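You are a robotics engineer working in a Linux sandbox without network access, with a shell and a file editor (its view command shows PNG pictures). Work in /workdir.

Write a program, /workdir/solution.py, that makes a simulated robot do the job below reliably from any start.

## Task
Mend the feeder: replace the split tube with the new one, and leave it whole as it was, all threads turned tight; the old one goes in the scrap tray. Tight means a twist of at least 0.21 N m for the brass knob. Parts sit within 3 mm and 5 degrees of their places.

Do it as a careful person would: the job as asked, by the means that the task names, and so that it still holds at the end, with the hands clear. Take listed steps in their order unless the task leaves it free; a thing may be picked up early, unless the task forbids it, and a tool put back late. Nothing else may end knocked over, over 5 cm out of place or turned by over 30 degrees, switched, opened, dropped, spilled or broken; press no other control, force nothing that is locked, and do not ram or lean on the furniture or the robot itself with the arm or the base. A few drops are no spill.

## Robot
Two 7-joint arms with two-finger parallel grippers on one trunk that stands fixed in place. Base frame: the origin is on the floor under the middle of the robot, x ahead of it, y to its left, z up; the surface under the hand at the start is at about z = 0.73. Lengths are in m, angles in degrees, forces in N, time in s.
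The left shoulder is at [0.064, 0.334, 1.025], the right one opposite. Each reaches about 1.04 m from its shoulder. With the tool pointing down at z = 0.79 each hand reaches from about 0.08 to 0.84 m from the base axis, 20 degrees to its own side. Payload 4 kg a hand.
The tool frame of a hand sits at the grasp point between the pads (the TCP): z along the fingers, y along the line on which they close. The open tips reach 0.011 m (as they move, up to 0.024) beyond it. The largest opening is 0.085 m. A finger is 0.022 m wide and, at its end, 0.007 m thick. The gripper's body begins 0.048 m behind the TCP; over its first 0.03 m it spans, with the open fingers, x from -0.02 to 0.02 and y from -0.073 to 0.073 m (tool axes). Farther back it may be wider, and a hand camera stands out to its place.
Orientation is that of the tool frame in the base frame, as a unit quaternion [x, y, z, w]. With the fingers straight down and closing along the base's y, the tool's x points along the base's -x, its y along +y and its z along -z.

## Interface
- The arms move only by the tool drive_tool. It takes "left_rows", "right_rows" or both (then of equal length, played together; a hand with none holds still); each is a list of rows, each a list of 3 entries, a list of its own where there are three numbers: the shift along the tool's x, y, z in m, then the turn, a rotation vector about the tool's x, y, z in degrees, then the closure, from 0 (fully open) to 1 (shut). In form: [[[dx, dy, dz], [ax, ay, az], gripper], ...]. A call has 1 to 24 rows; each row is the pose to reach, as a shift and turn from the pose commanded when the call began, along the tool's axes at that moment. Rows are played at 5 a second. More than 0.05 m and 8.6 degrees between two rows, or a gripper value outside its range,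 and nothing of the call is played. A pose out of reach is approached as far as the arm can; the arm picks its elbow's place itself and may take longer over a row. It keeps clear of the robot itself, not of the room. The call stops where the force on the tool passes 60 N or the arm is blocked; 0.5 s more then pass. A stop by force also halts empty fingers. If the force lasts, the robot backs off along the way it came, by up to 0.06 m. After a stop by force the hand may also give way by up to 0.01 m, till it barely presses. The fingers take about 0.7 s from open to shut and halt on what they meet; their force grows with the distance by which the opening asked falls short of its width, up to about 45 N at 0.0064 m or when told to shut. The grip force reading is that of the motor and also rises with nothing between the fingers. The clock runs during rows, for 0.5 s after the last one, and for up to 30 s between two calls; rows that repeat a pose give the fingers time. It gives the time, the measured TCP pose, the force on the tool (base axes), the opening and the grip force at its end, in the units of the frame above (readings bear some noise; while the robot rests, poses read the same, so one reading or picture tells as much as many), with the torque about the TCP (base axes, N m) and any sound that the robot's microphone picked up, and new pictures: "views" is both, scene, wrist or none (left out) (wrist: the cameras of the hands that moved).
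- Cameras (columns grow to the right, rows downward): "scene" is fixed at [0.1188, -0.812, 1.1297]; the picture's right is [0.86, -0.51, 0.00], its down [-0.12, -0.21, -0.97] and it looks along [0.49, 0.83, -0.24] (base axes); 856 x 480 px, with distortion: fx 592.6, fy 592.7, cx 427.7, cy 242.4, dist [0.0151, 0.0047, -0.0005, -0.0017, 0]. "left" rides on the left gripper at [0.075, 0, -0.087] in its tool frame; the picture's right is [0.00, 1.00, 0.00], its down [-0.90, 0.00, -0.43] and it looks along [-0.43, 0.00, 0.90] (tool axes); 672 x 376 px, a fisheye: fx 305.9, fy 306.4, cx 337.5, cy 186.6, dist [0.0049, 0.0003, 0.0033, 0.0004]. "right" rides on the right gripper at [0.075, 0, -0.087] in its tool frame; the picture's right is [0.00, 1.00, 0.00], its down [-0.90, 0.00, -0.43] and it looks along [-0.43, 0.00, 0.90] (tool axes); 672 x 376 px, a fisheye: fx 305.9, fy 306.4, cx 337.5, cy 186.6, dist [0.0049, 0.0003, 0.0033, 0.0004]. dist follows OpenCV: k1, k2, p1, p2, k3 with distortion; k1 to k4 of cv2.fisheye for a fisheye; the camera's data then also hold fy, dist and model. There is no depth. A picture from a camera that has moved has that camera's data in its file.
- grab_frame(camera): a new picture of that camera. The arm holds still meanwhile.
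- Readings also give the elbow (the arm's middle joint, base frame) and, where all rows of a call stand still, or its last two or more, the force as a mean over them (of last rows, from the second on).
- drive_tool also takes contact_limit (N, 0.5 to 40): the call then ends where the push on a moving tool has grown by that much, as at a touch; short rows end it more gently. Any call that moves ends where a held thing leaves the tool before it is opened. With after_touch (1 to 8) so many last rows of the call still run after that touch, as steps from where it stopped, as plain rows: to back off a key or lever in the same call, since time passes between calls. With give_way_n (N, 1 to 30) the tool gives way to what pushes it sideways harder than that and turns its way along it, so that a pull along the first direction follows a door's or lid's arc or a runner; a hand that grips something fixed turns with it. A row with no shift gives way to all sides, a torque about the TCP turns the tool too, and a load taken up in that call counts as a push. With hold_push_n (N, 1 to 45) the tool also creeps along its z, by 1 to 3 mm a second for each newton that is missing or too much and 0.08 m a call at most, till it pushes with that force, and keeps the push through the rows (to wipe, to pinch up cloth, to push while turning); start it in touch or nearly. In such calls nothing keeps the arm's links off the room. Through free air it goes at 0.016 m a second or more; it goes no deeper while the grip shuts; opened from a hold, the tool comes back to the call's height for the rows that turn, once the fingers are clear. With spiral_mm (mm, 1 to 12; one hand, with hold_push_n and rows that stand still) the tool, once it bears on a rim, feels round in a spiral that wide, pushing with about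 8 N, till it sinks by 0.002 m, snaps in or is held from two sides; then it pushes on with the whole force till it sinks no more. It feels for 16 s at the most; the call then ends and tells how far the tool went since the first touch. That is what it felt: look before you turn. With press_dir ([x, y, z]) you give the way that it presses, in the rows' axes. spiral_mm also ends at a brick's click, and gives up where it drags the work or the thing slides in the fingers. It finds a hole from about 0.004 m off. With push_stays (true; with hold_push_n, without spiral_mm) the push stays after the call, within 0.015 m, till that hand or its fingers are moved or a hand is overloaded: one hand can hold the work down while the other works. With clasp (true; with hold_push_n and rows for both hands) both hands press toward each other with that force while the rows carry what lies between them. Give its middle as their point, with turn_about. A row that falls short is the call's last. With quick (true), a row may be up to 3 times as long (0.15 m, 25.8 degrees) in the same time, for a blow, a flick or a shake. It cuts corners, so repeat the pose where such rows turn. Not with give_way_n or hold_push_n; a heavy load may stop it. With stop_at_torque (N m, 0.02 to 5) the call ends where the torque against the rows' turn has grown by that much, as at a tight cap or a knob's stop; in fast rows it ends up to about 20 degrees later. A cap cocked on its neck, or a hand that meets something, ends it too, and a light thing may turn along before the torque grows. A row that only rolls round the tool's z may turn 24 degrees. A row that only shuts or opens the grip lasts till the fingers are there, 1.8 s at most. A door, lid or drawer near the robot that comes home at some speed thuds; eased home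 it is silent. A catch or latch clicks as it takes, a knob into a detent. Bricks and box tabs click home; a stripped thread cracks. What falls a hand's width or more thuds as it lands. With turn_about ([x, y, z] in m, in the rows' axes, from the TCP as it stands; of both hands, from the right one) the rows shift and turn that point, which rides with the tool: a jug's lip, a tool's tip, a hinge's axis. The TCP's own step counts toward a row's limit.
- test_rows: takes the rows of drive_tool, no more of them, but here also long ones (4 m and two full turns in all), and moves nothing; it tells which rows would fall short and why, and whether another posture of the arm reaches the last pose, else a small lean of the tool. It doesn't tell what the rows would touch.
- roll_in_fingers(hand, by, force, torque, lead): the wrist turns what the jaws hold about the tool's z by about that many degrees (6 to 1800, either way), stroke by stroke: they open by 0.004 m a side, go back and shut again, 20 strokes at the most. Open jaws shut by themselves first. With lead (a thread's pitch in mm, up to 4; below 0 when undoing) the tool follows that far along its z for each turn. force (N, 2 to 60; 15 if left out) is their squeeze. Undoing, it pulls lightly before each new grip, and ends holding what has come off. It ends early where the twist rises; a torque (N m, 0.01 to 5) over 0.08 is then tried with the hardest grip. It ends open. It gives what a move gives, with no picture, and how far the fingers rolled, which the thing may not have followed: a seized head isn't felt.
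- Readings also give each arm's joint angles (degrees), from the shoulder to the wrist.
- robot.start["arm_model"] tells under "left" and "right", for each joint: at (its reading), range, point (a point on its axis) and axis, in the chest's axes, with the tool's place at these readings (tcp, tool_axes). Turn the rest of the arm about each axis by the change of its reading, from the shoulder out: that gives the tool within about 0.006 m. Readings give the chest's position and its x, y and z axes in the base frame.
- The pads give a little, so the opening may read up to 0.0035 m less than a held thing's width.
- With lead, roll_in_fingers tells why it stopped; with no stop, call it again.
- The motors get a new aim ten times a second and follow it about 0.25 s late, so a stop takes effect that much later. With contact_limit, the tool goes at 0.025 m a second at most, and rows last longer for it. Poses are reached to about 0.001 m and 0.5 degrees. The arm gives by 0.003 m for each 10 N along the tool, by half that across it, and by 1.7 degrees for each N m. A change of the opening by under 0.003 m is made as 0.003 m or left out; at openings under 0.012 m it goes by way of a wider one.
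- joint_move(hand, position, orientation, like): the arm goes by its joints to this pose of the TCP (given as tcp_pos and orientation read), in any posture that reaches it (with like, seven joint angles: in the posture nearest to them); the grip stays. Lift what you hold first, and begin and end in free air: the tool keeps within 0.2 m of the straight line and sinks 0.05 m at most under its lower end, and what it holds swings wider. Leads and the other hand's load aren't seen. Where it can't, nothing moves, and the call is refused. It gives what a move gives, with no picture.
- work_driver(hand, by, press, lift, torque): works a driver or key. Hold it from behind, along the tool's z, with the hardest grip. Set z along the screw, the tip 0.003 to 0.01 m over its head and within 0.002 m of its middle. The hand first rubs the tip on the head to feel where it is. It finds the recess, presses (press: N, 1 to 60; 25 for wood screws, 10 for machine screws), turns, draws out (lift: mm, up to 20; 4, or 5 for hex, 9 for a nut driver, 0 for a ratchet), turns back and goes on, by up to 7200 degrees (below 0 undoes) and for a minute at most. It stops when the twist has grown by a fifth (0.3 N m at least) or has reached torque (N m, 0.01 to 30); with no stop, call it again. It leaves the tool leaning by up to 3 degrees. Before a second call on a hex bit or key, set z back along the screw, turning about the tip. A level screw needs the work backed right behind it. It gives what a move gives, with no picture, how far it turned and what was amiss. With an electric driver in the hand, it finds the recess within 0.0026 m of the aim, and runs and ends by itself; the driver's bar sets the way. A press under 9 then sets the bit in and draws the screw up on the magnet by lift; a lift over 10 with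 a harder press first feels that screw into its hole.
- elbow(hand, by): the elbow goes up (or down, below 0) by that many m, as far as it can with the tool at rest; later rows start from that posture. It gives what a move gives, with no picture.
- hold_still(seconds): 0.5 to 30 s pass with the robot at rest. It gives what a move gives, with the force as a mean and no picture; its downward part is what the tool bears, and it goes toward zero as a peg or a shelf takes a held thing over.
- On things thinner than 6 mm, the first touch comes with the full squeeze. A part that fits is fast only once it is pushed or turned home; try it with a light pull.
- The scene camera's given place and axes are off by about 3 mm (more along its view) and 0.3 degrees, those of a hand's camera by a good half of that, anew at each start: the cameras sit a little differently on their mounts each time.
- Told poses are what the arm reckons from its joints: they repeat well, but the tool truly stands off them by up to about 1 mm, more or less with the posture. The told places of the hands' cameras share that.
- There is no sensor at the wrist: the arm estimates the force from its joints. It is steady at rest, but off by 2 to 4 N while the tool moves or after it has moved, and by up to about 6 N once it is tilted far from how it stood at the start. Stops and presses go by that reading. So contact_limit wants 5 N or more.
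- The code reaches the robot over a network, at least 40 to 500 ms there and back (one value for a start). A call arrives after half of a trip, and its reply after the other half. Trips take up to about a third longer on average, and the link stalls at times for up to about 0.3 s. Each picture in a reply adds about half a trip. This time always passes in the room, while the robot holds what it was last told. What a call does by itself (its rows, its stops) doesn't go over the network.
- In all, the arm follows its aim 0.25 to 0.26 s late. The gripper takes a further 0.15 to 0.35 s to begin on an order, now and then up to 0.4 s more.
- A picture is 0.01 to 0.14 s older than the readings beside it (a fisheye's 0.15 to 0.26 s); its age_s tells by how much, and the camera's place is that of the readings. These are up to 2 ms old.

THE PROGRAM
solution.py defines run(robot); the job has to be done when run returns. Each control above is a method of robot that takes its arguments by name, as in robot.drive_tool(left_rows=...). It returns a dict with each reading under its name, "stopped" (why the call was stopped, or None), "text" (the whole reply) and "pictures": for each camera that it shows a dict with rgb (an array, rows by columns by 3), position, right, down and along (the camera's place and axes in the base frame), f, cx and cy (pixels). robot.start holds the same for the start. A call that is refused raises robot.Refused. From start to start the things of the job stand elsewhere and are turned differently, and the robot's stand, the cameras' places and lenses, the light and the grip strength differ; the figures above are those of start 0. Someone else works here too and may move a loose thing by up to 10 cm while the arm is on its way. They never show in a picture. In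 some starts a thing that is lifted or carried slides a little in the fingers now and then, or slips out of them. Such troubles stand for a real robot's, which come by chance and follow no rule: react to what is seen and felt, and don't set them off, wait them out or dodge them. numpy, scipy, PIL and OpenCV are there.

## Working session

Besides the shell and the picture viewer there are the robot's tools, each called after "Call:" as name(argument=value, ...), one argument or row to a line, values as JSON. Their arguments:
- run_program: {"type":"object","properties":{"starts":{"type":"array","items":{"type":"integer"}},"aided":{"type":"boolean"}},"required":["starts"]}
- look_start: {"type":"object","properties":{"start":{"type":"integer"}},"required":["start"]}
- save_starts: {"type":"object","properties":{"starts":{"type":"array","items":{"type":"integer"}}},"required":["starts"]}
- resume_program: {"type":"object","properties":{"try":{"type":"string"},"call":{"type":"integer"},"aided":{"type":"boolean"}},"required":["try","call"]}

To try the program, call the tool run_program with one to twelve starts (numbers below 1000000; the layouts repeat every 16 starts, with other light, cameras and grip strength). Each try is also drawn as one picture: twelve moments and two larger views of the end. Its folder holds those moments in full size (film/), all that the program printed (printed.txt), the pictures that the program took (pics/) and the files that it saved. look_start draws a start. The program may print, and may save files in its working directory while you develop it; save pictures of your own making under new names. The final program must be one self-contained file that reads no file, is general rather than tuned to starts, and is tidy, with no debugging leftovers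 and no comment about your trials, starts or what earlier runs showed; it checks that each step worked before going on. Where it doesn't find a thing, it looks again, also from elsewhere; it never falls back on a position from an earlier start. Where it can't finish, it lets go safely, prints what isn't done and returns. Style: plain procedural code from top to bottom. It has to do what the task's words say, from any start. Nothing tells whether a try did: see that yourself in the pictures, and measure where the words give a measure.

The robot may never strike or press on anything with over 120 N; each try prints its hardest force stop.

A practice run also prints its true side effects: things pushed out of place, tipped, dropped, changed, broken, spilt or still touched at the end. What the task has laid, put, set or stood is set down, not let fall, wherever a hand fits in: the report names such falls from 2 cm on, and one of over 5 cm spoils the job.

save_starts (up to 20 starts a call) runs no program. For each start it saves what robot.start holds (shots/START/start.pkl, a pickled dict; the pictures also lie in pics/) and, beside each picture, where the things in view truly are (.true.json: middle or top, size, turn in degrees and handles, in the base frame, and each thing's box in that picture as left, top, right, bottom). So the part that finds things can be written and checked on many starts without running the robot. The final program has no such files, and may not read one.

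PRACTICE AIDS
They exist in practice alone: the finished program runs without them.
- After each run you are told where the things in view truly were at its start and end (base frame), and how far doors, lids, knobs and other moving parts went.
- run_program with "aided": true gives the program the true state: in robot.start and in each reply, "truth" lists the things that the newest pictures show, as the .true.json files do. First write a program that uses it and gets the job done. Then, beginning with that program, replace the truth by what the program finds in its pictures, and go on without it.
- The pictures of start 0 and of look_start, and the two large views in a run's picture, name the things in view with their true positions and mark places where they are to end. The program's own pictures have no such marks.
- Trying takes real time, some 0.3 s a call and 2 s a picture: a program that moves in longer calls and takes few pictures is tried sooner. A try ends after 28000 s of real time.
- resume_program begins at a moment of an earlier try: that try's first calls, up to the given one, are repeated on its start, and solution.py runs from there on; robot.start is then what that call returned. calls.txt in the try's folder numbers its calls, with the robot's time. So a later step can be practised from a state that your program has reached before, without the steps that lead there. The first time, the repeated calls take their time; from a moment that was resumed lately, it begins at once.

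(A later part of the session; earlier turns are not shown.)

```bash
cd /workdir && ls && ls dev && wc -l dev/final.py && sed -n 1,420p dev/final.py
```

```text
dev
pics
runs
shots
solution.py
start0
aided1.py
aided2.py
aided3.py
cal.pkl
cam.py
col.py
colours.pkl
e1.py
e10.py
e2.py
e3.py
e4.py
e5.py
e6.py
e7.py
e8.py
e9.py
final.py
ft.py
head3.py
label.py
lg.sh
lib0.py
lib1.py
mont.py
pal.py
stats.py
t1.py
t2.py
t3.py
t4.py
t5.py
tail.py
top.py
util.py
vis.py
vt.py
zoom.py
1122 dev/final.py
"""Mend the bird feeder: take it apart, scrap the split tube and rebuild it round the new one."""
import cv2
import numpy as np
from scipy.optimize import minimize
from scipy.spatial.transform import Rotation

X, Y, UP = np.eye(3)
TABLE = 0.73
TRAVEL = 0.96       # an empty hand clears everything at this height
ARM = 0.72          # farthest way from shoulder to wrist
WRIST = 0.31        # from the wrist to the grasp point
OPEN = 0.085
SHOULDER = {'left': np.array([0.064, 0.334, 1.025]), 'right': np.array([0.064, -0.334, 1.025])}
SIDE = {'left': 1, 'right': -1}
PITCH = 0.00125     # of the knob's thread
THREAD = 2160       # degrees from tight to free
STROKE = 290        # degrees that the wrist turns in one go

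# Map of the table, for heights and for colours seen from above.
CELL = 0.004
GRID = np.mgrid[0.1:1.1:CELL, -0.76:0.76:CELL].transpose(1, 2, 0)

# outline: (radius, height over the foot); seat: height of the foot on the feeder;
# hold: height over the foot where the pads cross the axis; past: how far the tips go beyond that point;
# tilt: lean of the hand with which the part goes over the rod.
TUBE = dict(outline=[(0.028, 0.0), (0.028, 0.05), (0.028, 0.1)],
            seat=0.01, hold=0.085, past=0.02, width=0.055, opening=0.08, tilt=40)
PARTS = {
    'dish': dict(outline=[(0.078, 0.0), (0.08, 0.025)], colours=['dish'], seat=0.0),
    'split tube': dict(TUBE, colours=['grey', 'dark']),
    'new tube': dict(TUBE, colours=['green', 'bore', 'dark']),
    'collar': dict(outline=[(0.02, 0.0), (0.0285, 0.008), (0.0285, 0.022)], colours=['wood', 'copper', 'dark'],
                   seat=0.102, hold=0.019, past=0.008, width=0.056, opening=0.078, tilt=0),
    'roof': dict(outline=[(0.07, 0.0), (0.07, 0.002), (0.014, 0.028), (0.014, 0.042)], colours=['copper', 'wood'],
                 seat=0.124, hold=0.036, past=0.008, width=0.0275, opening=0.046, tilt=0),
    'knob': dict(outline=[(0.0148, 0.0), (0.0148, 0.016), (0.0135, 0.019), (0.01, 0.023), (0.005, 0.0263), (0.001, 0.027)],
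                 colours=['brass'], seat=0.166, hold=0.011, past=0.008, width=0.029, opening=0.046, tilt=0),
}
DISH_SECTION = [(0.08, 0.025), (0.075, 0.025), (0.073, 0.004), (0.025, 0.004), (0.004, 0.035), (0.004, 0.178)]
TRAY_FLOOR, TRAY_RIM = 0.004, 0.035
BAND = 0.068        # height of the pale band on an upright tube

# Colours as (log R/G, log G/B, log G), relative to the table top.
PALETTE = {
    'table': [(-0.02, -0.04, 0.08), (0.02, 0.03, -0.08), (0.08, 0.07, -0.42), (0.11, 0.11, -0.75)],
    'paper': [(-0.1, -0.22, 0.1), (-0.1, -0.25, -0.4)],
    'dark': [(-0.08, -0.2, -1.2), (-0.05, -0.15, -2.0), (0.0, -0.05, -2.8), (0.2, 0.1, -2.3)],
    'dish': [(-0.22, -0.1, -0.75), (-0.33, -0.11, -1.0), (-0.3, -0.08, -1.4), (-0.42, -0.09, -1.8)],
    'green': [(-0.12, 0.3, -0.35), (-0.2, 0.55, -0.65), (-0.27, 0.7, -0.9), (-0.45, 0.75, -1.25), (-0.3, 0.35, -1.4)],
    'bore': [(0.0, 0.18, -0.6), (0.02, 0.25, -1.0), (0.05, 0.25, -1.6)],
    'grey': [(0.01, 0.0, -0.8), (0.08, 0.0, -1.15), (0.15, 0.05, -1.6)],
    'copper': [(0.2, 0.26, -0.08), (0.31, 0.3, -0.3), (0.42, 0.31, -0.53), (0.52, 0.36, -0.78), (0.61, 0.45, -1.1), (0.72, 0.56, -1.5)],
    'wood': [(0.18, 0.17, -0.24), (0.24, 0.18, -0.37), (0.29, 0.18, -0.57), (0.33, 0.21, -0.85), (0.4, 0.3, -1.2)],
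    'brass': [(0.04, 0.3, -0.05), (0.1, 0.48, -0.22), (0.23, 0.61, -0.6), (0.33, 0.76, -0.8), (0.4, 0.9, -1.1), (0.17, 0.65, -1.2)],
    'red': [(0.57, -0.05, -0.7), (0.75, -0.09, -1.0), (0.96, -0.03, -1.45), (1.15, 0.03, -1.85)],
}
EDGE_BIAS = np.array([0.001, 0.0, 0.002])      # the fingers' rounded edges look set back by this much
LIKENESS = 0.45     # a part counts as seen where its outline fits at least so well

state = {}          # the robot, the working hand, what it holds, the knob's turns, the tray and the leaflet
reading = {}        # the robot's newest readings
aims = {}           # per hand: commanded pose (x, y, z, yaw, tilt), its axes and the closure
poses = {}          # per part: centre and axis
lost = set()        # parts that have to be looked for


class Trouble(Exception):
    """A step went wrong and can be tried again."""


class Unfinished(Exception):
    """The job cannot be carried on."""


# ---------------------------------------------------------------- shapes

def turned(angle, about):
    return Rotation.from_rotvec(angle * about, degrees=True).as_matrix()


def attitude(yaw, tilt):
    """Tool axes. At yaw 180 the camera is on the far side; tilt swings the fingers toward the camera's side."""
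    return turned(yaw, UP) @ np.diag([-1.0, 1.0, -1.0]) @ turned(tilt, Y)


def apart(a, b):
    return np.linalg.norm(np.asarray(a)[..., :2] - np.asarray(b)[..., :2], axis=-1)


def height(part):
    return PARTS[part]['outline'][-1][1]


def radius(part):
    return max(r for r, _ in PARTS[part]['outline'])


def revolved(outline, foot, axis):
    across = np.cross(axis, X if abs(axis[0]) < 0.9 else Y)
    across /= np.linalg.norm(across)
    angles = np.linspace(0, 2 * np.pi, 48, endpoint=False)[:, None]
    ring = np.cos(angles) * across + np.sin(angles) * np.cross(axis, across)
    return np.vstack([foot + z * axis + r * ring for r, z in outline])


def surface(part, centre, axis, grow=0.0):
    outline = [(r + grow, z * (1 + 2 * grow / height(part)) - grow) for r, z in PARTS[part]['outline']]
    return revolved(outline, centre - axis * height(part) / 2, axis)


def solid(part, centre, axis):
    """Points all over a part."""
    corners = np.array(DISH_SECTION if part == 'dish' else [(0, 0), *PARTS[part]['outline'], (0, height(part))])
    outline = np.vstack([np.linspace(a, b, 2 + int(np.linalg.norm(b - a) / 0.005)) for a, b in zip(corners, corners[1:])])
    return revolved(outline, centre - axis * height(part) / 2, axis)


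def resting(part, xy, axis, support=TABLE):
    """Centre of a part that rests on a level support."""
    return np.r_[xy[:2], support - surface(part, np.zeros(3), axis)[:, 2].min()]


def seated(part, xy):
    raised = PITCH * state['undone'] / 360 if part == 'knob' else 0.0
    return resting(part, xy, UP, TABLE + PARTS[part]['seat'] + raised)


def tip_reach(width):
    return 0.0245 - 0.0135 * ((width - 0.012) / 0.073) ** 2


def hand_points(opening):
    """Points all through the fingers, the gripper's body, the camera and the wrist, in tool axes."""
    gap, tip = opening / 2, tip_reach(opening)
    boxes = [((-0.011, gap, tip - 0.04), (0.011, gap + 0.008, tip)),
             ((-0.02, gap, -0.05), (0.02, gap + 0.028, tip - 0.038)),
             ((-0.02, 0.0, -0.09), (0.02, gap + 0.03, -0.05)),
             ((0.03, 0.0, -0.125), (0.095, 0.025, -0.08)),
             ((-0.042, 0.0, -WRIST), (0.042, 0.042, -0.09))]
    points = [np.stack(np.meshgrid(*[np.linspace(a, b, 2 + int((b - a) / 0.01)) for a, b in zip(*box)]), -1).reshape(-1, 3)
              for box in boxes]
    return np.vstack(points + [half * [1, -1, 1] for half in points])


# ---------------------------------------------------------------- moving

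def call(control, **arguments):
    try:
        reply = getattr(state['robot'], control)(**arguments)
    except state['robot'].Refused as refusal:
        raise Trouble(f'{control} was refused: {refusal}') from None
    reading.update(reply)
    return reply


def tcp(hand):
    return np.array(reading[hand + '_tcp_pos'], float)


def tool_axes(hand):
    return Rotation.from_quat(reading[hand + '_orientation']).as_matrix()


def adopt_measured_pose(hand, yaw):
    """Aim at where the hand is. Its yaw lies within half a turn of the one given."""
    axes = tool_axes(hand)
    yaw += (np.degrees(np.arctan2(-axes[0, 1], axes[1, 1])) - yaw + 180) % 360 - 180
    aims[hand].update(pose=np.r_[tcp(hand), yaw, np.degrees(np.arctan2(axes[2, 0], -axes[2, 2]))], axes=axes)


def rows_along(hand, path, roll=False):
    aim, rows = aims[hand], []
    for pose in path:
        if roll:
            turn = (aim['pose'][3] - pose[3]) * UP
        else:
            turn = Rotation.from_matrix(aim['axes'].T @ attitude(*pose[3:])).as_rotvec(degrees=True)
        rows.append([((pose[:3] - aim['pose'][:3]) @ aim['axes']).tolist(), turn.tolist(), aim['closure']])
    return rows


def grip_is_lost(hand):
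    return bool(state['held']) and abs(reading[hand + '_grip_width'] - PARTS[state['held']['part']]['width']) > 0.008


def move(hand, to=(), z=None, yaw=None, opening=None, step=0.04, roll=False, **options):
    """Go straight to a pose, of which the leading entries are given. Tells whether a stop asked for ended the move."""
    aim = aims[hand]
    goal = np.r_[to, aim['pose'][len(to):]]
    goal[2] = goal[2] if z is None else z
    goal[3] = goal[3] if yaw is None else yaw
    if opening is not None:
        aim['closure'] = 1 - opening / OPEN
    way = goal - aim['pose']
    count = 1 + int(max(np.linalg.norm(way[:3]) / step, np.linalg.norm(way[3:]) / (23 if roll else 8)))
    path = np.linspace(aim['pose'], goal, count + 1)[1:]
    for stretch in np.array_split(path, 1 + count // 20):
        rows = rows_along(hand, stretch, roll)
        reply = call('drive_tool', **{hand + '_rows': rows}, **options)
        aim.update(pose=stretch[-1], axes=aim['axes'] @ turned(1, np.array(rows[-1][1])))
        stop = reply['stopped'] or ''
        short = 'out of reach' in reply['text']
        if "on the row's line" in stop:
            aim['pose'][2] = tcp(hand)[2]
        elif stop or short or np.linalg.norm(tcp(hand) - stretch[-1][:3]) > 0.007:
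            adopt_measured_pose(hand, stretch[:, 3].mean())
        if grip_is_lost(hand):
            raise Trouble(f"the {state['held']['part']} slipped out of the fingers")
        if 'asked' in stop:
            return True
        if stop or short:
            raise Trouble(stop or f'the {hand} hand fell short')
    return False


def lower(hand, z, beyond=0.0):
    """Go down gently to a height, or a little beyond it. Tells whether the hand came to bear on something."""
    for limit in (6, 12, 12, 12):
        before = tcp(hand)[2]
        if not move(hand, z=z - beyond, step=0.005, contact_limit=limit):
            return False
        if tcp(hand)[2] < z + 0.003 or (limit > 6 and tcp(hand)[2] > before - 0.003):
            break
    return True


def settle(hand):
    """Take out what the arm stands off its aim sideways."""
    goal = aims[hand]['pose'].copy()
    for _ in range(3):
        if apart(goal, tcp(hand)) < 0.0004:
            break
        move(hand, goal[:2] + 0.7 * (goal[:2] - tcp(hand)[:2]))
        aims[hand]['pose'] = goal.copy()


def route(hand, pose, high):
    """Up, across and down to a pose."""
    here = aims[hand]['pose']
    return [np.r_[here[:2], max(here[2], high), here[3:]], np.r_[pose[:2], max(pose[2], high), pose[3:]], np.array(pose, float)]


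def follow(hand, waypoints, **options):
    for pose in waypoints:
        if np.abs(pose - aims[hand]['pose']).max() > 1e-4:
            move(hand, pose, **options)


def can_follow(hand, waypoints):
    path = np.vstack([np.linspace(a, b, 7)[1:] for a, b in zip([aims[hand]['pose']] + waypoints, waypoints)])
    return 'fall short' not in call('test_rows', **{hand + '_rows': rows_along(hand, path)})['text']


def stretch_of_arm(hand, pose):
    return np.linalg.norm(pose[:3] - WRIST * attitude(*pose[3:])[:, 2] - SHOULDER[hand])


def easy_yaw(hand, xy, tilt=0):
    """The yaw in the middle of the wrist's range. A leaning hand is turned aside, out of line with the forearm."""
    away = xy[:2] - SHOULDER[hand][:2]
    aside = np.clip(200 * (0.8 - np.linalg.norm(away)), 0, 50) if tilt > 10 else 0
    return 180 + np.degrees(np.arctan2(away[1], away[0])) - SIDE[hand] * aside


def rest_pose(hand):
    return np.array([0.55, 0.38 * SIDE[hand], 1.15, 180, 25])


def unwind(hand):
    """Go to the rest pose by the joints, with the elbow up and the wrist in the middle of its range."""
    pose = rest_pose(hand)
    call('joint_move', hand=hand, position=pose[:3].tolist(), like=[0, 15, 0, 70, 0, 70, 0],
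         orientation=Rotation.from_matrix(attitude(*pose[3:])).as_quat().tolist())
    adopt_measured_pose(hand, pose[3])


def is_wound_up(hand):
    joints = reading[hand + '_joint angles']
    return joints[1] < 0 or joints[5] < 0 or abs(joints[2]) > 70 or abs(joints[4]) > 70


def rest(hand):
    try:
        follow(hand, route(hand, rest_pose(hand), 1.0), opening=OPEN)
    except Trouble:
        if tcp(hand)[2] < TRAVEL:
            raise
        unwind(hand)
    if is_wound_up(hand):
        unwind(hand)


def work_with(hand):
    """Only one hand is over the work at a time."""
    if hand != state['hand']:
        rest(state['hand'])
        state['hand'] = hand


def hover(xy, z):
    """Bring the nearer hand over a place, fingers down, as far as it reaches."""
    hand = min(SHOULDER, key=lambda h: apart(xy, SHOULDER[h]))
    work_with(hand)
    reach = np.sqrt(ARM ** 2 - (max(z, TRAVEL) + WRIST - SHOULDER[hand][2]) ** 2)
    near = SHOULDER[hand][:2] + (xy[:2] - SHOULDER[hand][:2]) * min(1, reach / apart(xy, SHOULDER[hand]))
    follow(hand, route(hand, np.r_[near, max(z, relief_round(near, 0.1) + 0.04), easy_yaw(hand, xy), 0], TRAVEL), opening=OPEN)
    return hand


# ---------------------------------------------------------------- pictures

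def project(view, points):
    rays = (np.asarray(points, float) - view['position']) @ view['axes']
    across = np.hypot(rays[..., 0], rays[..., 1]) + 1e-9
    angle = np.arctan2(across, rays[..., 2])
    bent = angle * np.polyval([*view['dist'][::-1], 1], angle ** 2)
    return rays[..., :2] * (bent / across)[..., None] * view['focal'] + view['middle']


def silhouette(view, points):
    """Outline of points in a picture, in sixteenths of a pixel."""
    return cv2.convexHull(np.int32(np.round(16 * project(view, points))))


def mask_of(view, points):
    return cv2.fillConvexPoly(np.zeros(view['seen'].shape, np.uint8), silhouette(view, points), 1, shift=4)


def sample(image, pixels):
    pixels = np.float32(pixels)
    return cv2.remap(np.float32(image), pixels[..., 0], pixels[..., 1], cv2.INTER_LINEAR)


def from_above(view, image, z):
    """A picture's content laid out on the map, as if all of it were at one height."""
    return sample(image, project(view, np.dstack([GRID, np.full(GRID.shape[:2], z)])))


def make_view(hand, picture):
    """Sort a hand camera's pixels by colour, leaving out the fingers and what they hold."""
    place, axes, width = tcp(hand), tool_axes(hand), reading[hand + '_grip_width']
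    rows, columns = np.indices(picture['rgb'].shape[:2])
    view = dict(position=place + axes @ state['mount'][hand], tcp=place, tool=axes, dist=list(picture['dist']),
                axes=np.column_stack([picture['right'], picture['down'], picture['along']]),
                focal=np.array([picture['f'], picture['fy']]), middle=np.array([picture['cx'], picture['cy']]),
                seen=np.hypot(columns - picture['cx'], rows - picture['cy']) < 1.07 * picture['f'])
    gap, tip = width / 2, tip_reach(width)
    finger = [(y, z) for y in (gap - 0.001, gap + 0.009) for z in (tip + 0.001, tip - 0.04)]
    link = [(gap - 0.001, tip - 0.04), (gap + 0.014, tip - 0.028), (gap + 0.034, tip - 0.043), (0.07, -0.06), (0.004, -0.06)]
    hidden = [np.array([(x, side * y, z) for x in (-half, half) for y, z in section])
              for side in (-1, 1) for section, half in ((finger, 0.0125), (link, 0.02))]
    if state['held'] and hand == state['hand']:
        hidden.append(surface(state['held']['part'], state['held']['centre'], state['held']['axis'], 0.003))
    for points in hidden:
        view['seen'] &= mask_of(view, place + points @ axes.T) == 0

    rgb = np.log(cv2.GaussianBlur(np.float32(picture['rgb']), (0, 0), 0.7) + 8)
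    colour = np.dstack([rgb[..., 0] - rgb[..., 1], rgb[..., 1] - rgb[..., 2], rgb[..., 1]])
    table = colour[view['seen'] & (abs(colour[..., 0] - 0.12) < 0.12) & (abs(colour[..., 1] - 0.25) < 0.17)
                   & (abs(columns - picture['cx']) < 250)]
    if len(table) > 2000:
        state['white'] = np.median(table[table[:, 2] > np.percentile(table[:, 2], 80) - 0.3], axis=0)
    colour -= state['white']
    weight = np.float32([1, 1, 0.3]) ** 2
    distance = {name: np.sqrt(np.min([(colour - np.float32(shade)) ** 2 @ weight for shade in shades], axis=0))
                for name, shades in PALETTE.items()}
    least = np.min(list(distance.values()), axis=0)
    odds = {name: np.exp((least - distance[name]) / 0.025) for name in PALETTE}
    total = sum(odds.values())
    view.update({name: odds[name] / total * view['seen'] for name in PALETTE}, light=np.exp(colour[..., 2]))
    return view


def look(hand):
    return make_view(hand, call('grab_frame', camera=hand)['pictures'][hand])


def mount_error(views):
    """How far a camera sits off its told place, from the outline of the open fingers in its pictures."""
    view, light = views[0], np.minimum(np.max([view['light'] for view in views], axis=0), 0.9)
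    corners = np.array([(0.011, 0.0495, 0.005), (0.011, 0.0495, 0.011), (0.011, 0.0425, 0.011),
                        (-0.011, 0.0425, 0.011), (-0.011, 0.0425, -0.02)])
    edges = np.linspace(corners[:-1], corners[1:], 10, axis=1)[:, 1:-1]

    def contrast(shift, depths):
        total = 0.0
        for side in (-1, 1):
            pixels = project(view, view['tcp'] + (edges * [1, side, 1] - shift) @ view['tool'].T)
            along = pixels[:, -1:] - pixels[:, :1]
            out = side * along[..., ::-1] * [-1, 1] / np.linalg.norm(along, axis=-1, keepdims=True)
            total += sum(np.mean(sample(light, pixels + d * out) - sample(light, pixels - d * out)) for d in depths)
        return total

    shift = max(0.002 * np.mgrid[-3:4, -3:4, -3:4].reshape(3, -1).T, key=lambda s: contrast(s, (2, 5)))
    for depths in ((1, 2, 3, 5), (0.7, 1.5)):
        shift = climb(lambda s: contrast(s, depths), shift, 0.001)
    return shift - EDGE_BIAS


# ---------------------------------------------------------------- fitting a part to pictures

def climb(score, start, step):
    simplex = start + step * np.vstack([np.zeros(len(start)), np.eye(len(start))])
    options = dict(initial_simplex=simplex, xatol=5e-5, fatol=np.inf, maxfev=80 * len(start))
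    return minimize(lambda x: -score(x), start, method='Nelder-Mead', options=options).x


def standing_parts():
    held = state['held'] and state['held']['part']
    return [part for part in poses if part not in lost and part != held]


def clues_to(part, views):
    """Per view, the pixels that speak for and against a part, without those that other parts account for."""
    clues = []
    for view in views:
        colours = {name: view[name].copy() for name in PARTS[part]['colours']}
        seen = np.float32(view['seen'])
        for other in set(standing_parts()) - {part, 'dish'}:
            covered = mask_of(view, surface(other, *poses[other], 0.003))
```

```bash
cd /workdir && sed -n 420,780p dev/final.py
```

```text
            covered = mask_of(view, surface(other, *poses[other], 0.003))
            for name in PARTS[other]['colours']:
                if name in colours or part == 'dish':
                    seen = np.maximum(seen - covered * view[name], 0)
                if name in colours:
                    colours[name] *= 1 - covered
        own = sum(colours.values())
        vote = 1.3 * own - 0.3 * seen - 0.7 * (view['table'] + view['paper'])
        if 'copper' not in colours:     # the outermost pixels of these parts pass for table
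            vote = cv2.dilate(vote, cv2.getStructuringElement(cv2.MORPH_CROSS, (3, 3)))
        clues.append(dict(view=view, seen=seen, own=own, main=colours[PARTS[part]['colours'][0]], vote=vote))
    return clues


def sum_within(image, outline):
    low = np.maximum(outline.min(axis=(0, 1)) // 16, 0)
    high = np.maximum(outline.max(axis=(0, 1)) // 16 + 2, 0)
    window = image[low[1]:high[1], low[0]:high[0]]
    if window.size == 0:
        return 0.0
    mask = cv2.fillConvexPoly(np.zeros(window.shape, np.uint8), outline - 16 * low, 1, shift=4)
    return float(np.sum(window, where=mask > 0))


def count(part, clues, what, centre, axis, grow=0.0):
    """Sum of one kind of clue over a part's outline. A tube's rim is as pale as the table and is left out."""
    total, points = 0.0, surface(part, centre, axis, grow)
    for clue in clues:
        view = clue['view']
        total += sum_within(clue[what], silhouette(view, points))
        if 'tube' in part:
            end = centre + axis * height(part) / 2 * np.sign(axis @ (view['position'] - centre))
            bore, rim = (sum_within(clue[what], silhouette(view, revolved([(r, 0)], end, axis))) for r in (0.024, 0.028))
            total += bore - rim
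    return total


def likeness(part, clues, centre, axis):
    """Near 1 where the part's colours fill its outline and end there."""
    own, own_wide, seen, seen_wide = (count(part, clues, what, centre, axis, grow)
                                      for what in ('own', 'seen') for grow in (0, 0.008))
    return own / (seen + 30) - (own_wide - own) / (seen_wide - seen + 30)


def fit(part, clues, centre, axis, shifts=(X, Y), turns=()):
    """Shift and turn a part till its outline fits best. Gives its centre, its axis and the votes for it."""
    moves = np.array([np.r_[shift, 0, 0, 0] for shift in shifts] + [np.r_[0, 0, 0, 1700 * turn] for turn in turns])

    def moved(amounts):
        change = amounts @ moves
        return centre + change[:3], turned(1, change[3:]) @ axis

    def votes(amounts):
        return count(part, clues, 'vote', *moved(amounts))

    best = climb(votes, climb(votes, np.zeros(len(moves)), 0.005), 0.0015)
    return *moved(best), votes(best)


def turns_open_to(axis):
    return [UP] if abs(axis[2]) < 0.999 else []


def best_pose(part, clues, xy):
    """How a part lies: standing, upside down, on its side or, where that fits clearly better, raised or leaning."""
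    lean = 143 if part == 'roof' else 90
    axes = [UP, -UP] + [turned(heading, UP) @ turned(lean, Y) @ UP for heading in range(0, 360, 45)]
    level = sorted((fit(part, clues, resting(part, xy, axis), axis, turns=turns_open_to(axis)) for axis in axes),
                   key=lambda found: -found[2])[:4]
    best = level[0]
    raised = [fit(part, clues, centre, axis, (X, Y, UP), turns_open_to(axis)) for centre, axis, _ in level]
    leaning = [fit(part, clues, centre, axis, (X, Y, UP), np.linalg.svd([axis])[2][1:]) for centre, axis, _ in raised]
    for freer in (raised, leaning):
        for centre, axis, votes in sorted(freer, key=lambda found: -found[2])[:1]:
            if votes > best[2] + 0.03 * abs(best[2]):
                best = centre, axis, votes
    return best[:2]


def band_brightness(views, centre, axis):
    """How much paler a tube is where its band should be than just above and below."""
    steps = np.arange(-0.012, 0.0121, 0.001)
    rings = revolved([(0.028, BAND - 0.05 + step) for step in steps], centre, axis).reshape(len(steps), -1, 3)
    outward = rings[0] - rings[0].mean(axis=0)
    profile, points = np.zeros(len(steps)), 1
    for view in views:
        rays = view['position'] - rings[len(steps) // 2]
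        pixels = project(view, rings)
        facing = (np.sum(rays * outward, axis=1) > 0.15 * 0.028 * np.linalg.norm(rays, axis=1)) & (sample(view['seen'], pixels).min(axis=0) > 0.9)
        profile += sample(view['light'], pixels)[:, facing].sum(axis=1)
        points += facing.sum()
    return (profile[6:-6].max() - np.median(profile)) / points


# ---------------------------------------------------------------- where things are

def cells(points):
    index = np.round((np.asarray(points)[..., :2] - GRID[0, 0]) / CELL).astype(int)
    return tuple(np.moveaxis(np.clip(index, 0, np.array(GRID.shape[:2]) - 1), -1, 0))


def depth_in_tray(xy):
    """How far a place lies within the tray's walls."""
    centre, axes, half = state['tray']
    return (half - abs((xy[..., :2] - centre) @ axes)).min(axis=-1)


def relief(without=None):
    """Height of everything known, over the map."""
    heights = state['leaflet'].copy()
    if state['tray']:
        heights[abs(depth_in_tray(GRID)) < 0.005] = TABLE + TRAY_RIM
    for part in set(standing_parts()) - {without}:
        points = solid(part, *poses[part])
        np.maximum.at(heights, cells(points), points[:, 2])
    return heights


def widened(heights, margin):
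    size = 2 * round(margin / CELL) + 1
    return cv2.dilate(heights, cv2.getStructuringElement(cv2.MORPH_ELLIPSE, (size, size)))


def relief_round(xy, distance):
    return relief()[apart(GRID, xy) < distance].max(initial=TABLE)


def whereabouts(part):
    centre, axis = poses[part]
    dish = poses['dish'][0]
    foot = surface(part, centre, axis)[:, 2].min() - TABLE
    if axis[2] > 0.997 and np.linalg.norm(centre - seated(part, dish)) < 0.005:
        return 'rod'
    if depth_in_tray(centre) > 0:
        return 'tray' if foot < TRAY_FLOOR + 0.008 and depth_in_tray(surface(part, centre, axis)).min() > -0.02 else 'astray'
    return 'table' if axis[2] > 0.999 and foot < 0.004 and apart(centre, dish) > 0.09 else 'astray'


def on_rod():
    return [part for part in poses if part not in lost - {'dish'} and part != 'dish'
            and not (state['held'] and state['held']['part'] == part) and whereabouts(part) == 'rod']


def move_feeder(xy):
    for part in on_rod() + ['dish']:
        poses[part] = seated(part, xy), UP


def widest_of_feeder():
    return 'roof' if 'roof' in on_rod() else 'dish'


def check_feeder(view):
    """Measure the feeder's place anew. Tells how far off it was."""
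    part = widest_of_feeder()
    clues = clues_to(part, [view])
    centre, axis, _ = fit(part, clues, *poses[part])
    if likeness(part, clues, centre, axis) < LIKENESS:
        lost.add('dish')
        raise Trouble('the feeder is not where it was')
    error = apart(centre, poses[part][0])
    move_feeder(centre)
    return error


def check(part, view):
    """Measure a part's place anew. Tells how far off it was."""
    before = poses[part][0]
    mounted = whereabouts(part) == 'rod'
    if mounted:
        check_feeder(view)
    clues = clues_to(part, [view])
    centre, axis, _ = fit(part, clues, *poses[part], turns=turns_open_to(poses[part][1]))
    if likeness(part, clues, centre, axis) < LIKENESS or (mounted and apart(centre, poses[part][0]) > 0.005):
        lost.add(part)
        raise Trouble(f'the {part} is not where it should be')
    if not mounted:
        poses[part] = centre, axis
    return apart(poses[part][0], before)


def notice_changes(views):
    """A part is lost where bare table shows in its place."""
    for part in standing_parts():
        for view in views:
            mask = mask_of(view, surface(part, *poses[part])) > 0
            if mask.sum() > 60 and view['table'][mask].mean() > 0.6:
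                lost.add('dish' if whereabouts(part) == 'rod' else part)
    if lost:
        raise Trouble('something has been moved: ' + ', '.join(sorted(lost)))


def likely_places(part, views, z, near):
    """Places where a patch of the part's colour and size shows, the likeliest first."""
    clues = clues_to(part, views)
    found, seen = (sum(from_above(clue['view'], clue[what], z) for clue in clues) for what in ('main', 'seen'))
    share = found / np.maximum(seen, 1) * (state['leaflet'] < TABLE + 0.01)
    inner, outer = (2 * int(factor * radius(part) / CELL) + 1 for factor in (0.8, 2.5))
    score = cv2.blur(share, (inner, inner)) - cv2.blur(share, (outer, outer))
    score[np.all([apart(GRID, shoulder) > 0.9 for shoulder in SHOULDER.values()], axis=0)] = 0
    places = []
    while score.max() > 0.12 and len(places) < 3:
        places.append(GRID.reshape(-1, 2)[np.argmax(score / (1 + 3 * apart(GRID, near)))])
        score[apart(GRID, places[-1]) < 2 * radius(part) + 0.03] = 0
    return places


def overviews():
    """Pictures of the whole table, from new places each time."""
    for x, y, tilt in ((0.55, 0.38, 25), (0.42, 0.3, 10), (0.62, 0.1, 25), (0.42, 0.55, 10)):
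        views = []
        for hand in SHOULDER:
            work_with(hand)
            follow(hand, route(hand, np.r_[x, y * SIDE[hand], 1.15, 180, tilt], TRAVEL), opening=OPEN)
            views.append(look(hand))
        yield views


def find_feeder():
    part = widest_of_feeder()
    for views in overviews():
        for xy in likely_places(part, views, TABLE + PARTS[part]['seat'] + 0.012, poses['dish'][0]):
            move_feeder(xy)
            try:
                while check_feeder(look(hover(poses['dish'][0], 0.99))) > 0.01:
                    pass
            except Trouble:
                continue
            lost.discard('dish')
            return
    raise Unfinished('the feeder was not found')


def find_tray():
    for views in overviews():
        for view in sorted(views, key=lambda view: -view['red'].sum()):
            red = np.uint8(from_above(view, view['red'], TABLE + 0.7 * TRAY_RIM) > 0.5)
            patches = cv2.findContours(cv2.morphologyEx(red, cv2.MORPH_OPEN, np.ones((2, 2))), cv2.RETR_EXTERNAL, cv2.CHAIN_APPROX_NONE)[0]
            for patch in patches:
                corners = GRID[0, 0] + CELL * cv2.boxPoints(cv2.minAreaRect(patch))[:, ::-1]
                sides = np.diff(corners[:3], axis=0)
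                lengths = np.linalg.norm(sides, axis=1)
                if 0.11 < lengths.min() and 0.14 < lengths.max() < 0.2:
                    state['tray'] = corners.mean(axis=0), sides.T / lengths, lengths / 2 - 0.003
                    return
    raise Unfinished('the scrap tray was not found')


def find_leaflet(views):
    """The leaflet leans back from the near edge of the paper that shows."""
    paper = np.uint8(np.any([from_above(view, view['paper'], TABLE) > 0.5 for view in views], axis=0) & (GRID[..., 0] > 0.6))
    _, labels, sizes, _ = cv2.connectedComponentsWithStats(cv2.morphologyEx(paper, cv2.MORPH_OPEN, np.ones((2, 2))))
    paper = (labels > 0) & (sizes[labels, cv2.CC_STAT_AREA] * CELL ** 2 > 0.005)
    behind = CELL * np.cumsum(np.maximum.accumulate(paper, axis=0), axis=0)
    state['leaflet'] = TABLE + np.minimum(2.2 * behind, 0.27)


def examine(part, xy):
    """Look at a place from three sides. Tells whether the part is there."""
    hand = hover(xy, TABLE + 0.06 + 0.8 * max(height(part), 2 * radius(part)))
    views = []
    for aside in (0, 100, -100):
        move(hand, yaw=easy_yaw(hand, xy) + aside, roll=True)
        views.append(look(hand))
    clues = clues_to(part, views)
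    for place in likely_places(part, views, TABLE + height(part) / 2, xy)[:1]:
        centre, axis = best_pose(part, clues, place)
        if likeness(part, clues, centre, axis) > LIKENESS:
            if 'tube' in part and axis[2] < 0:
                axis = -axis
            if part == 'new tube':
                doubt = 0.05 if axis[2] > 0.7 else 0.0
                if band_brightness(views, centre, -axis) > band_brightness(views, centre, axis) + doubt:
                    axis = -axis
            poses[part] = centre, axis
            lost.discard(part)
            return True
    return False


def find_on_rod(part):
    """Tells whether a part has ended up in its seat on the feeder."""
    stack = on_rod()
    if any(PARTS[other]['seat'] >= PARTS[part]['seat'] for other in stack):
        return False
    seat = seated(part, poses['dish'][0])
    clues = clues_to(part, [look(hover(seat, TRAVEL))])
    centre, axis, _ = fit(part, clues, seat, UP)
    if likeness(part, clues, centre, axis) < LIKENESS or apart(centre, seat) > 0.005:
        return False
    poses[part] = seat, UP
    lost.discard(part)
    return True


def find(part):
    if find_on_rod(part):
        return
    for views in overviews():
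        for xy in likely_places(part, views, TABLE + height(part) / 2, poses[part][0]):
            if examine(part, xy):
                return
    raise Unfinished(f'the {part} was not found')


# ---------------------------------------------------------------- planning

def crowding(points, maps):
    """A price for coming near to things, and a high one for running into them."""
    where = cells(points)
    depths = [(heights[where] - points[:, 2]).max() for heights in maps]
    return sum(price for price, depth in zip((200, 30, 8), depths) if depth > 0) + 5000 * max(depths[0], 0)


def maps_without(part):
    heights = relief(part)
    return [widened(heights, margin) for margin in (0.004, 0.01, 0.02)]


def grasp_place(part, yaw, tilt, later_tilt):
    """Where the hand takes a part so that the tips stay above its underside, now and when it is set down."""
    spec, (centre, axis) = PARTS[part], poses[part]
    axes, tip = attitude(yaw, tilt), tip_reach(spec['width'])
    hold = height(part) - spec['hold'] if 'tube' in part and axis[2] < -0.5 else spec['hold']
    place = centre + (hold - height(part) / 2) * axis + (spec['past'] - tip) * axes[:, 2]
    corners = np.array([(x, 0, tip) for x in (-0.011, 0.011)]) @ axes.T
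    for up in (UP, axes @ attitude(yaw, later_tilt)[2]):
        place += up * max(0, (surface(part, centre, axis) @ up).min() + 0.0025 - ((place + corners) @ up).min())
    return np.r_[place, yaw, tilt]


def goal_place(goal):
    return state['tray'][0] if goal == 'tray' else poses['dish'][0]


def grasps(part, goal):
    """Ways to take a part, the best first: hand, pose, tilt for setting down, and whether it can go to its goal so."""
    spec, (centre, axis) = PARTS[part], poses[part]
    lean, heading = np.degrees([np.arccos(np.clip(axis[2], -1, 1)), np.arctan2(axis[1], axis[0])])
    maps, body, found = maps_without(part), hand_points(spec['opening']), []
    fixed_tilt = part == 'roof' or whereabouts(part) == 'rod'
    for hand in SHOULDER:
        easy = easy_yaw(hand, centre)
        if turns_open_to(axis):
            ways = [(easy + (heading + flip - easy + 180) % 360 - 180, sign) for flip, sign in ((180, 1), (0, -1))]
        else:
            ways = [(easy + aside, sign) for aside in range(-140, 141, 10) for sign in ((1, -1) if lean > 90 else (1,))]
        for yaw, sign in ways:
            for left_lying in ([False] if lean < 45 or fixed_tilt else [False, True]):
                swing = sign * (lean - 90 * left_lying)
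                for later in ([spec['tilt']] if fixed_tilt else range(-30, 71, 10)):
                    if not -33 <= later - swing <= 73:
                        continue
                    pose = grasp_place(part, yaw, later - swing, later)
                    if stretch_of_arm(hand, np.r_[pose[:2], TRAVEL, pose[3:]]) > ARM:
                        continue
                    arrival = np.r_[goal_place(goal)[:2], TRAVEL, easy_yaw(hand, goal_place(goal), later), later]
                    if goal == 'rod':
                        direct = later == spec['tilt'] and not left_lying and stretch_of_arm(hand, arrival) < ARM
                    else:
                        direct = stretch_of_arm(hand, arrival) < ARM if goal == 'tray' else not left_lying
```

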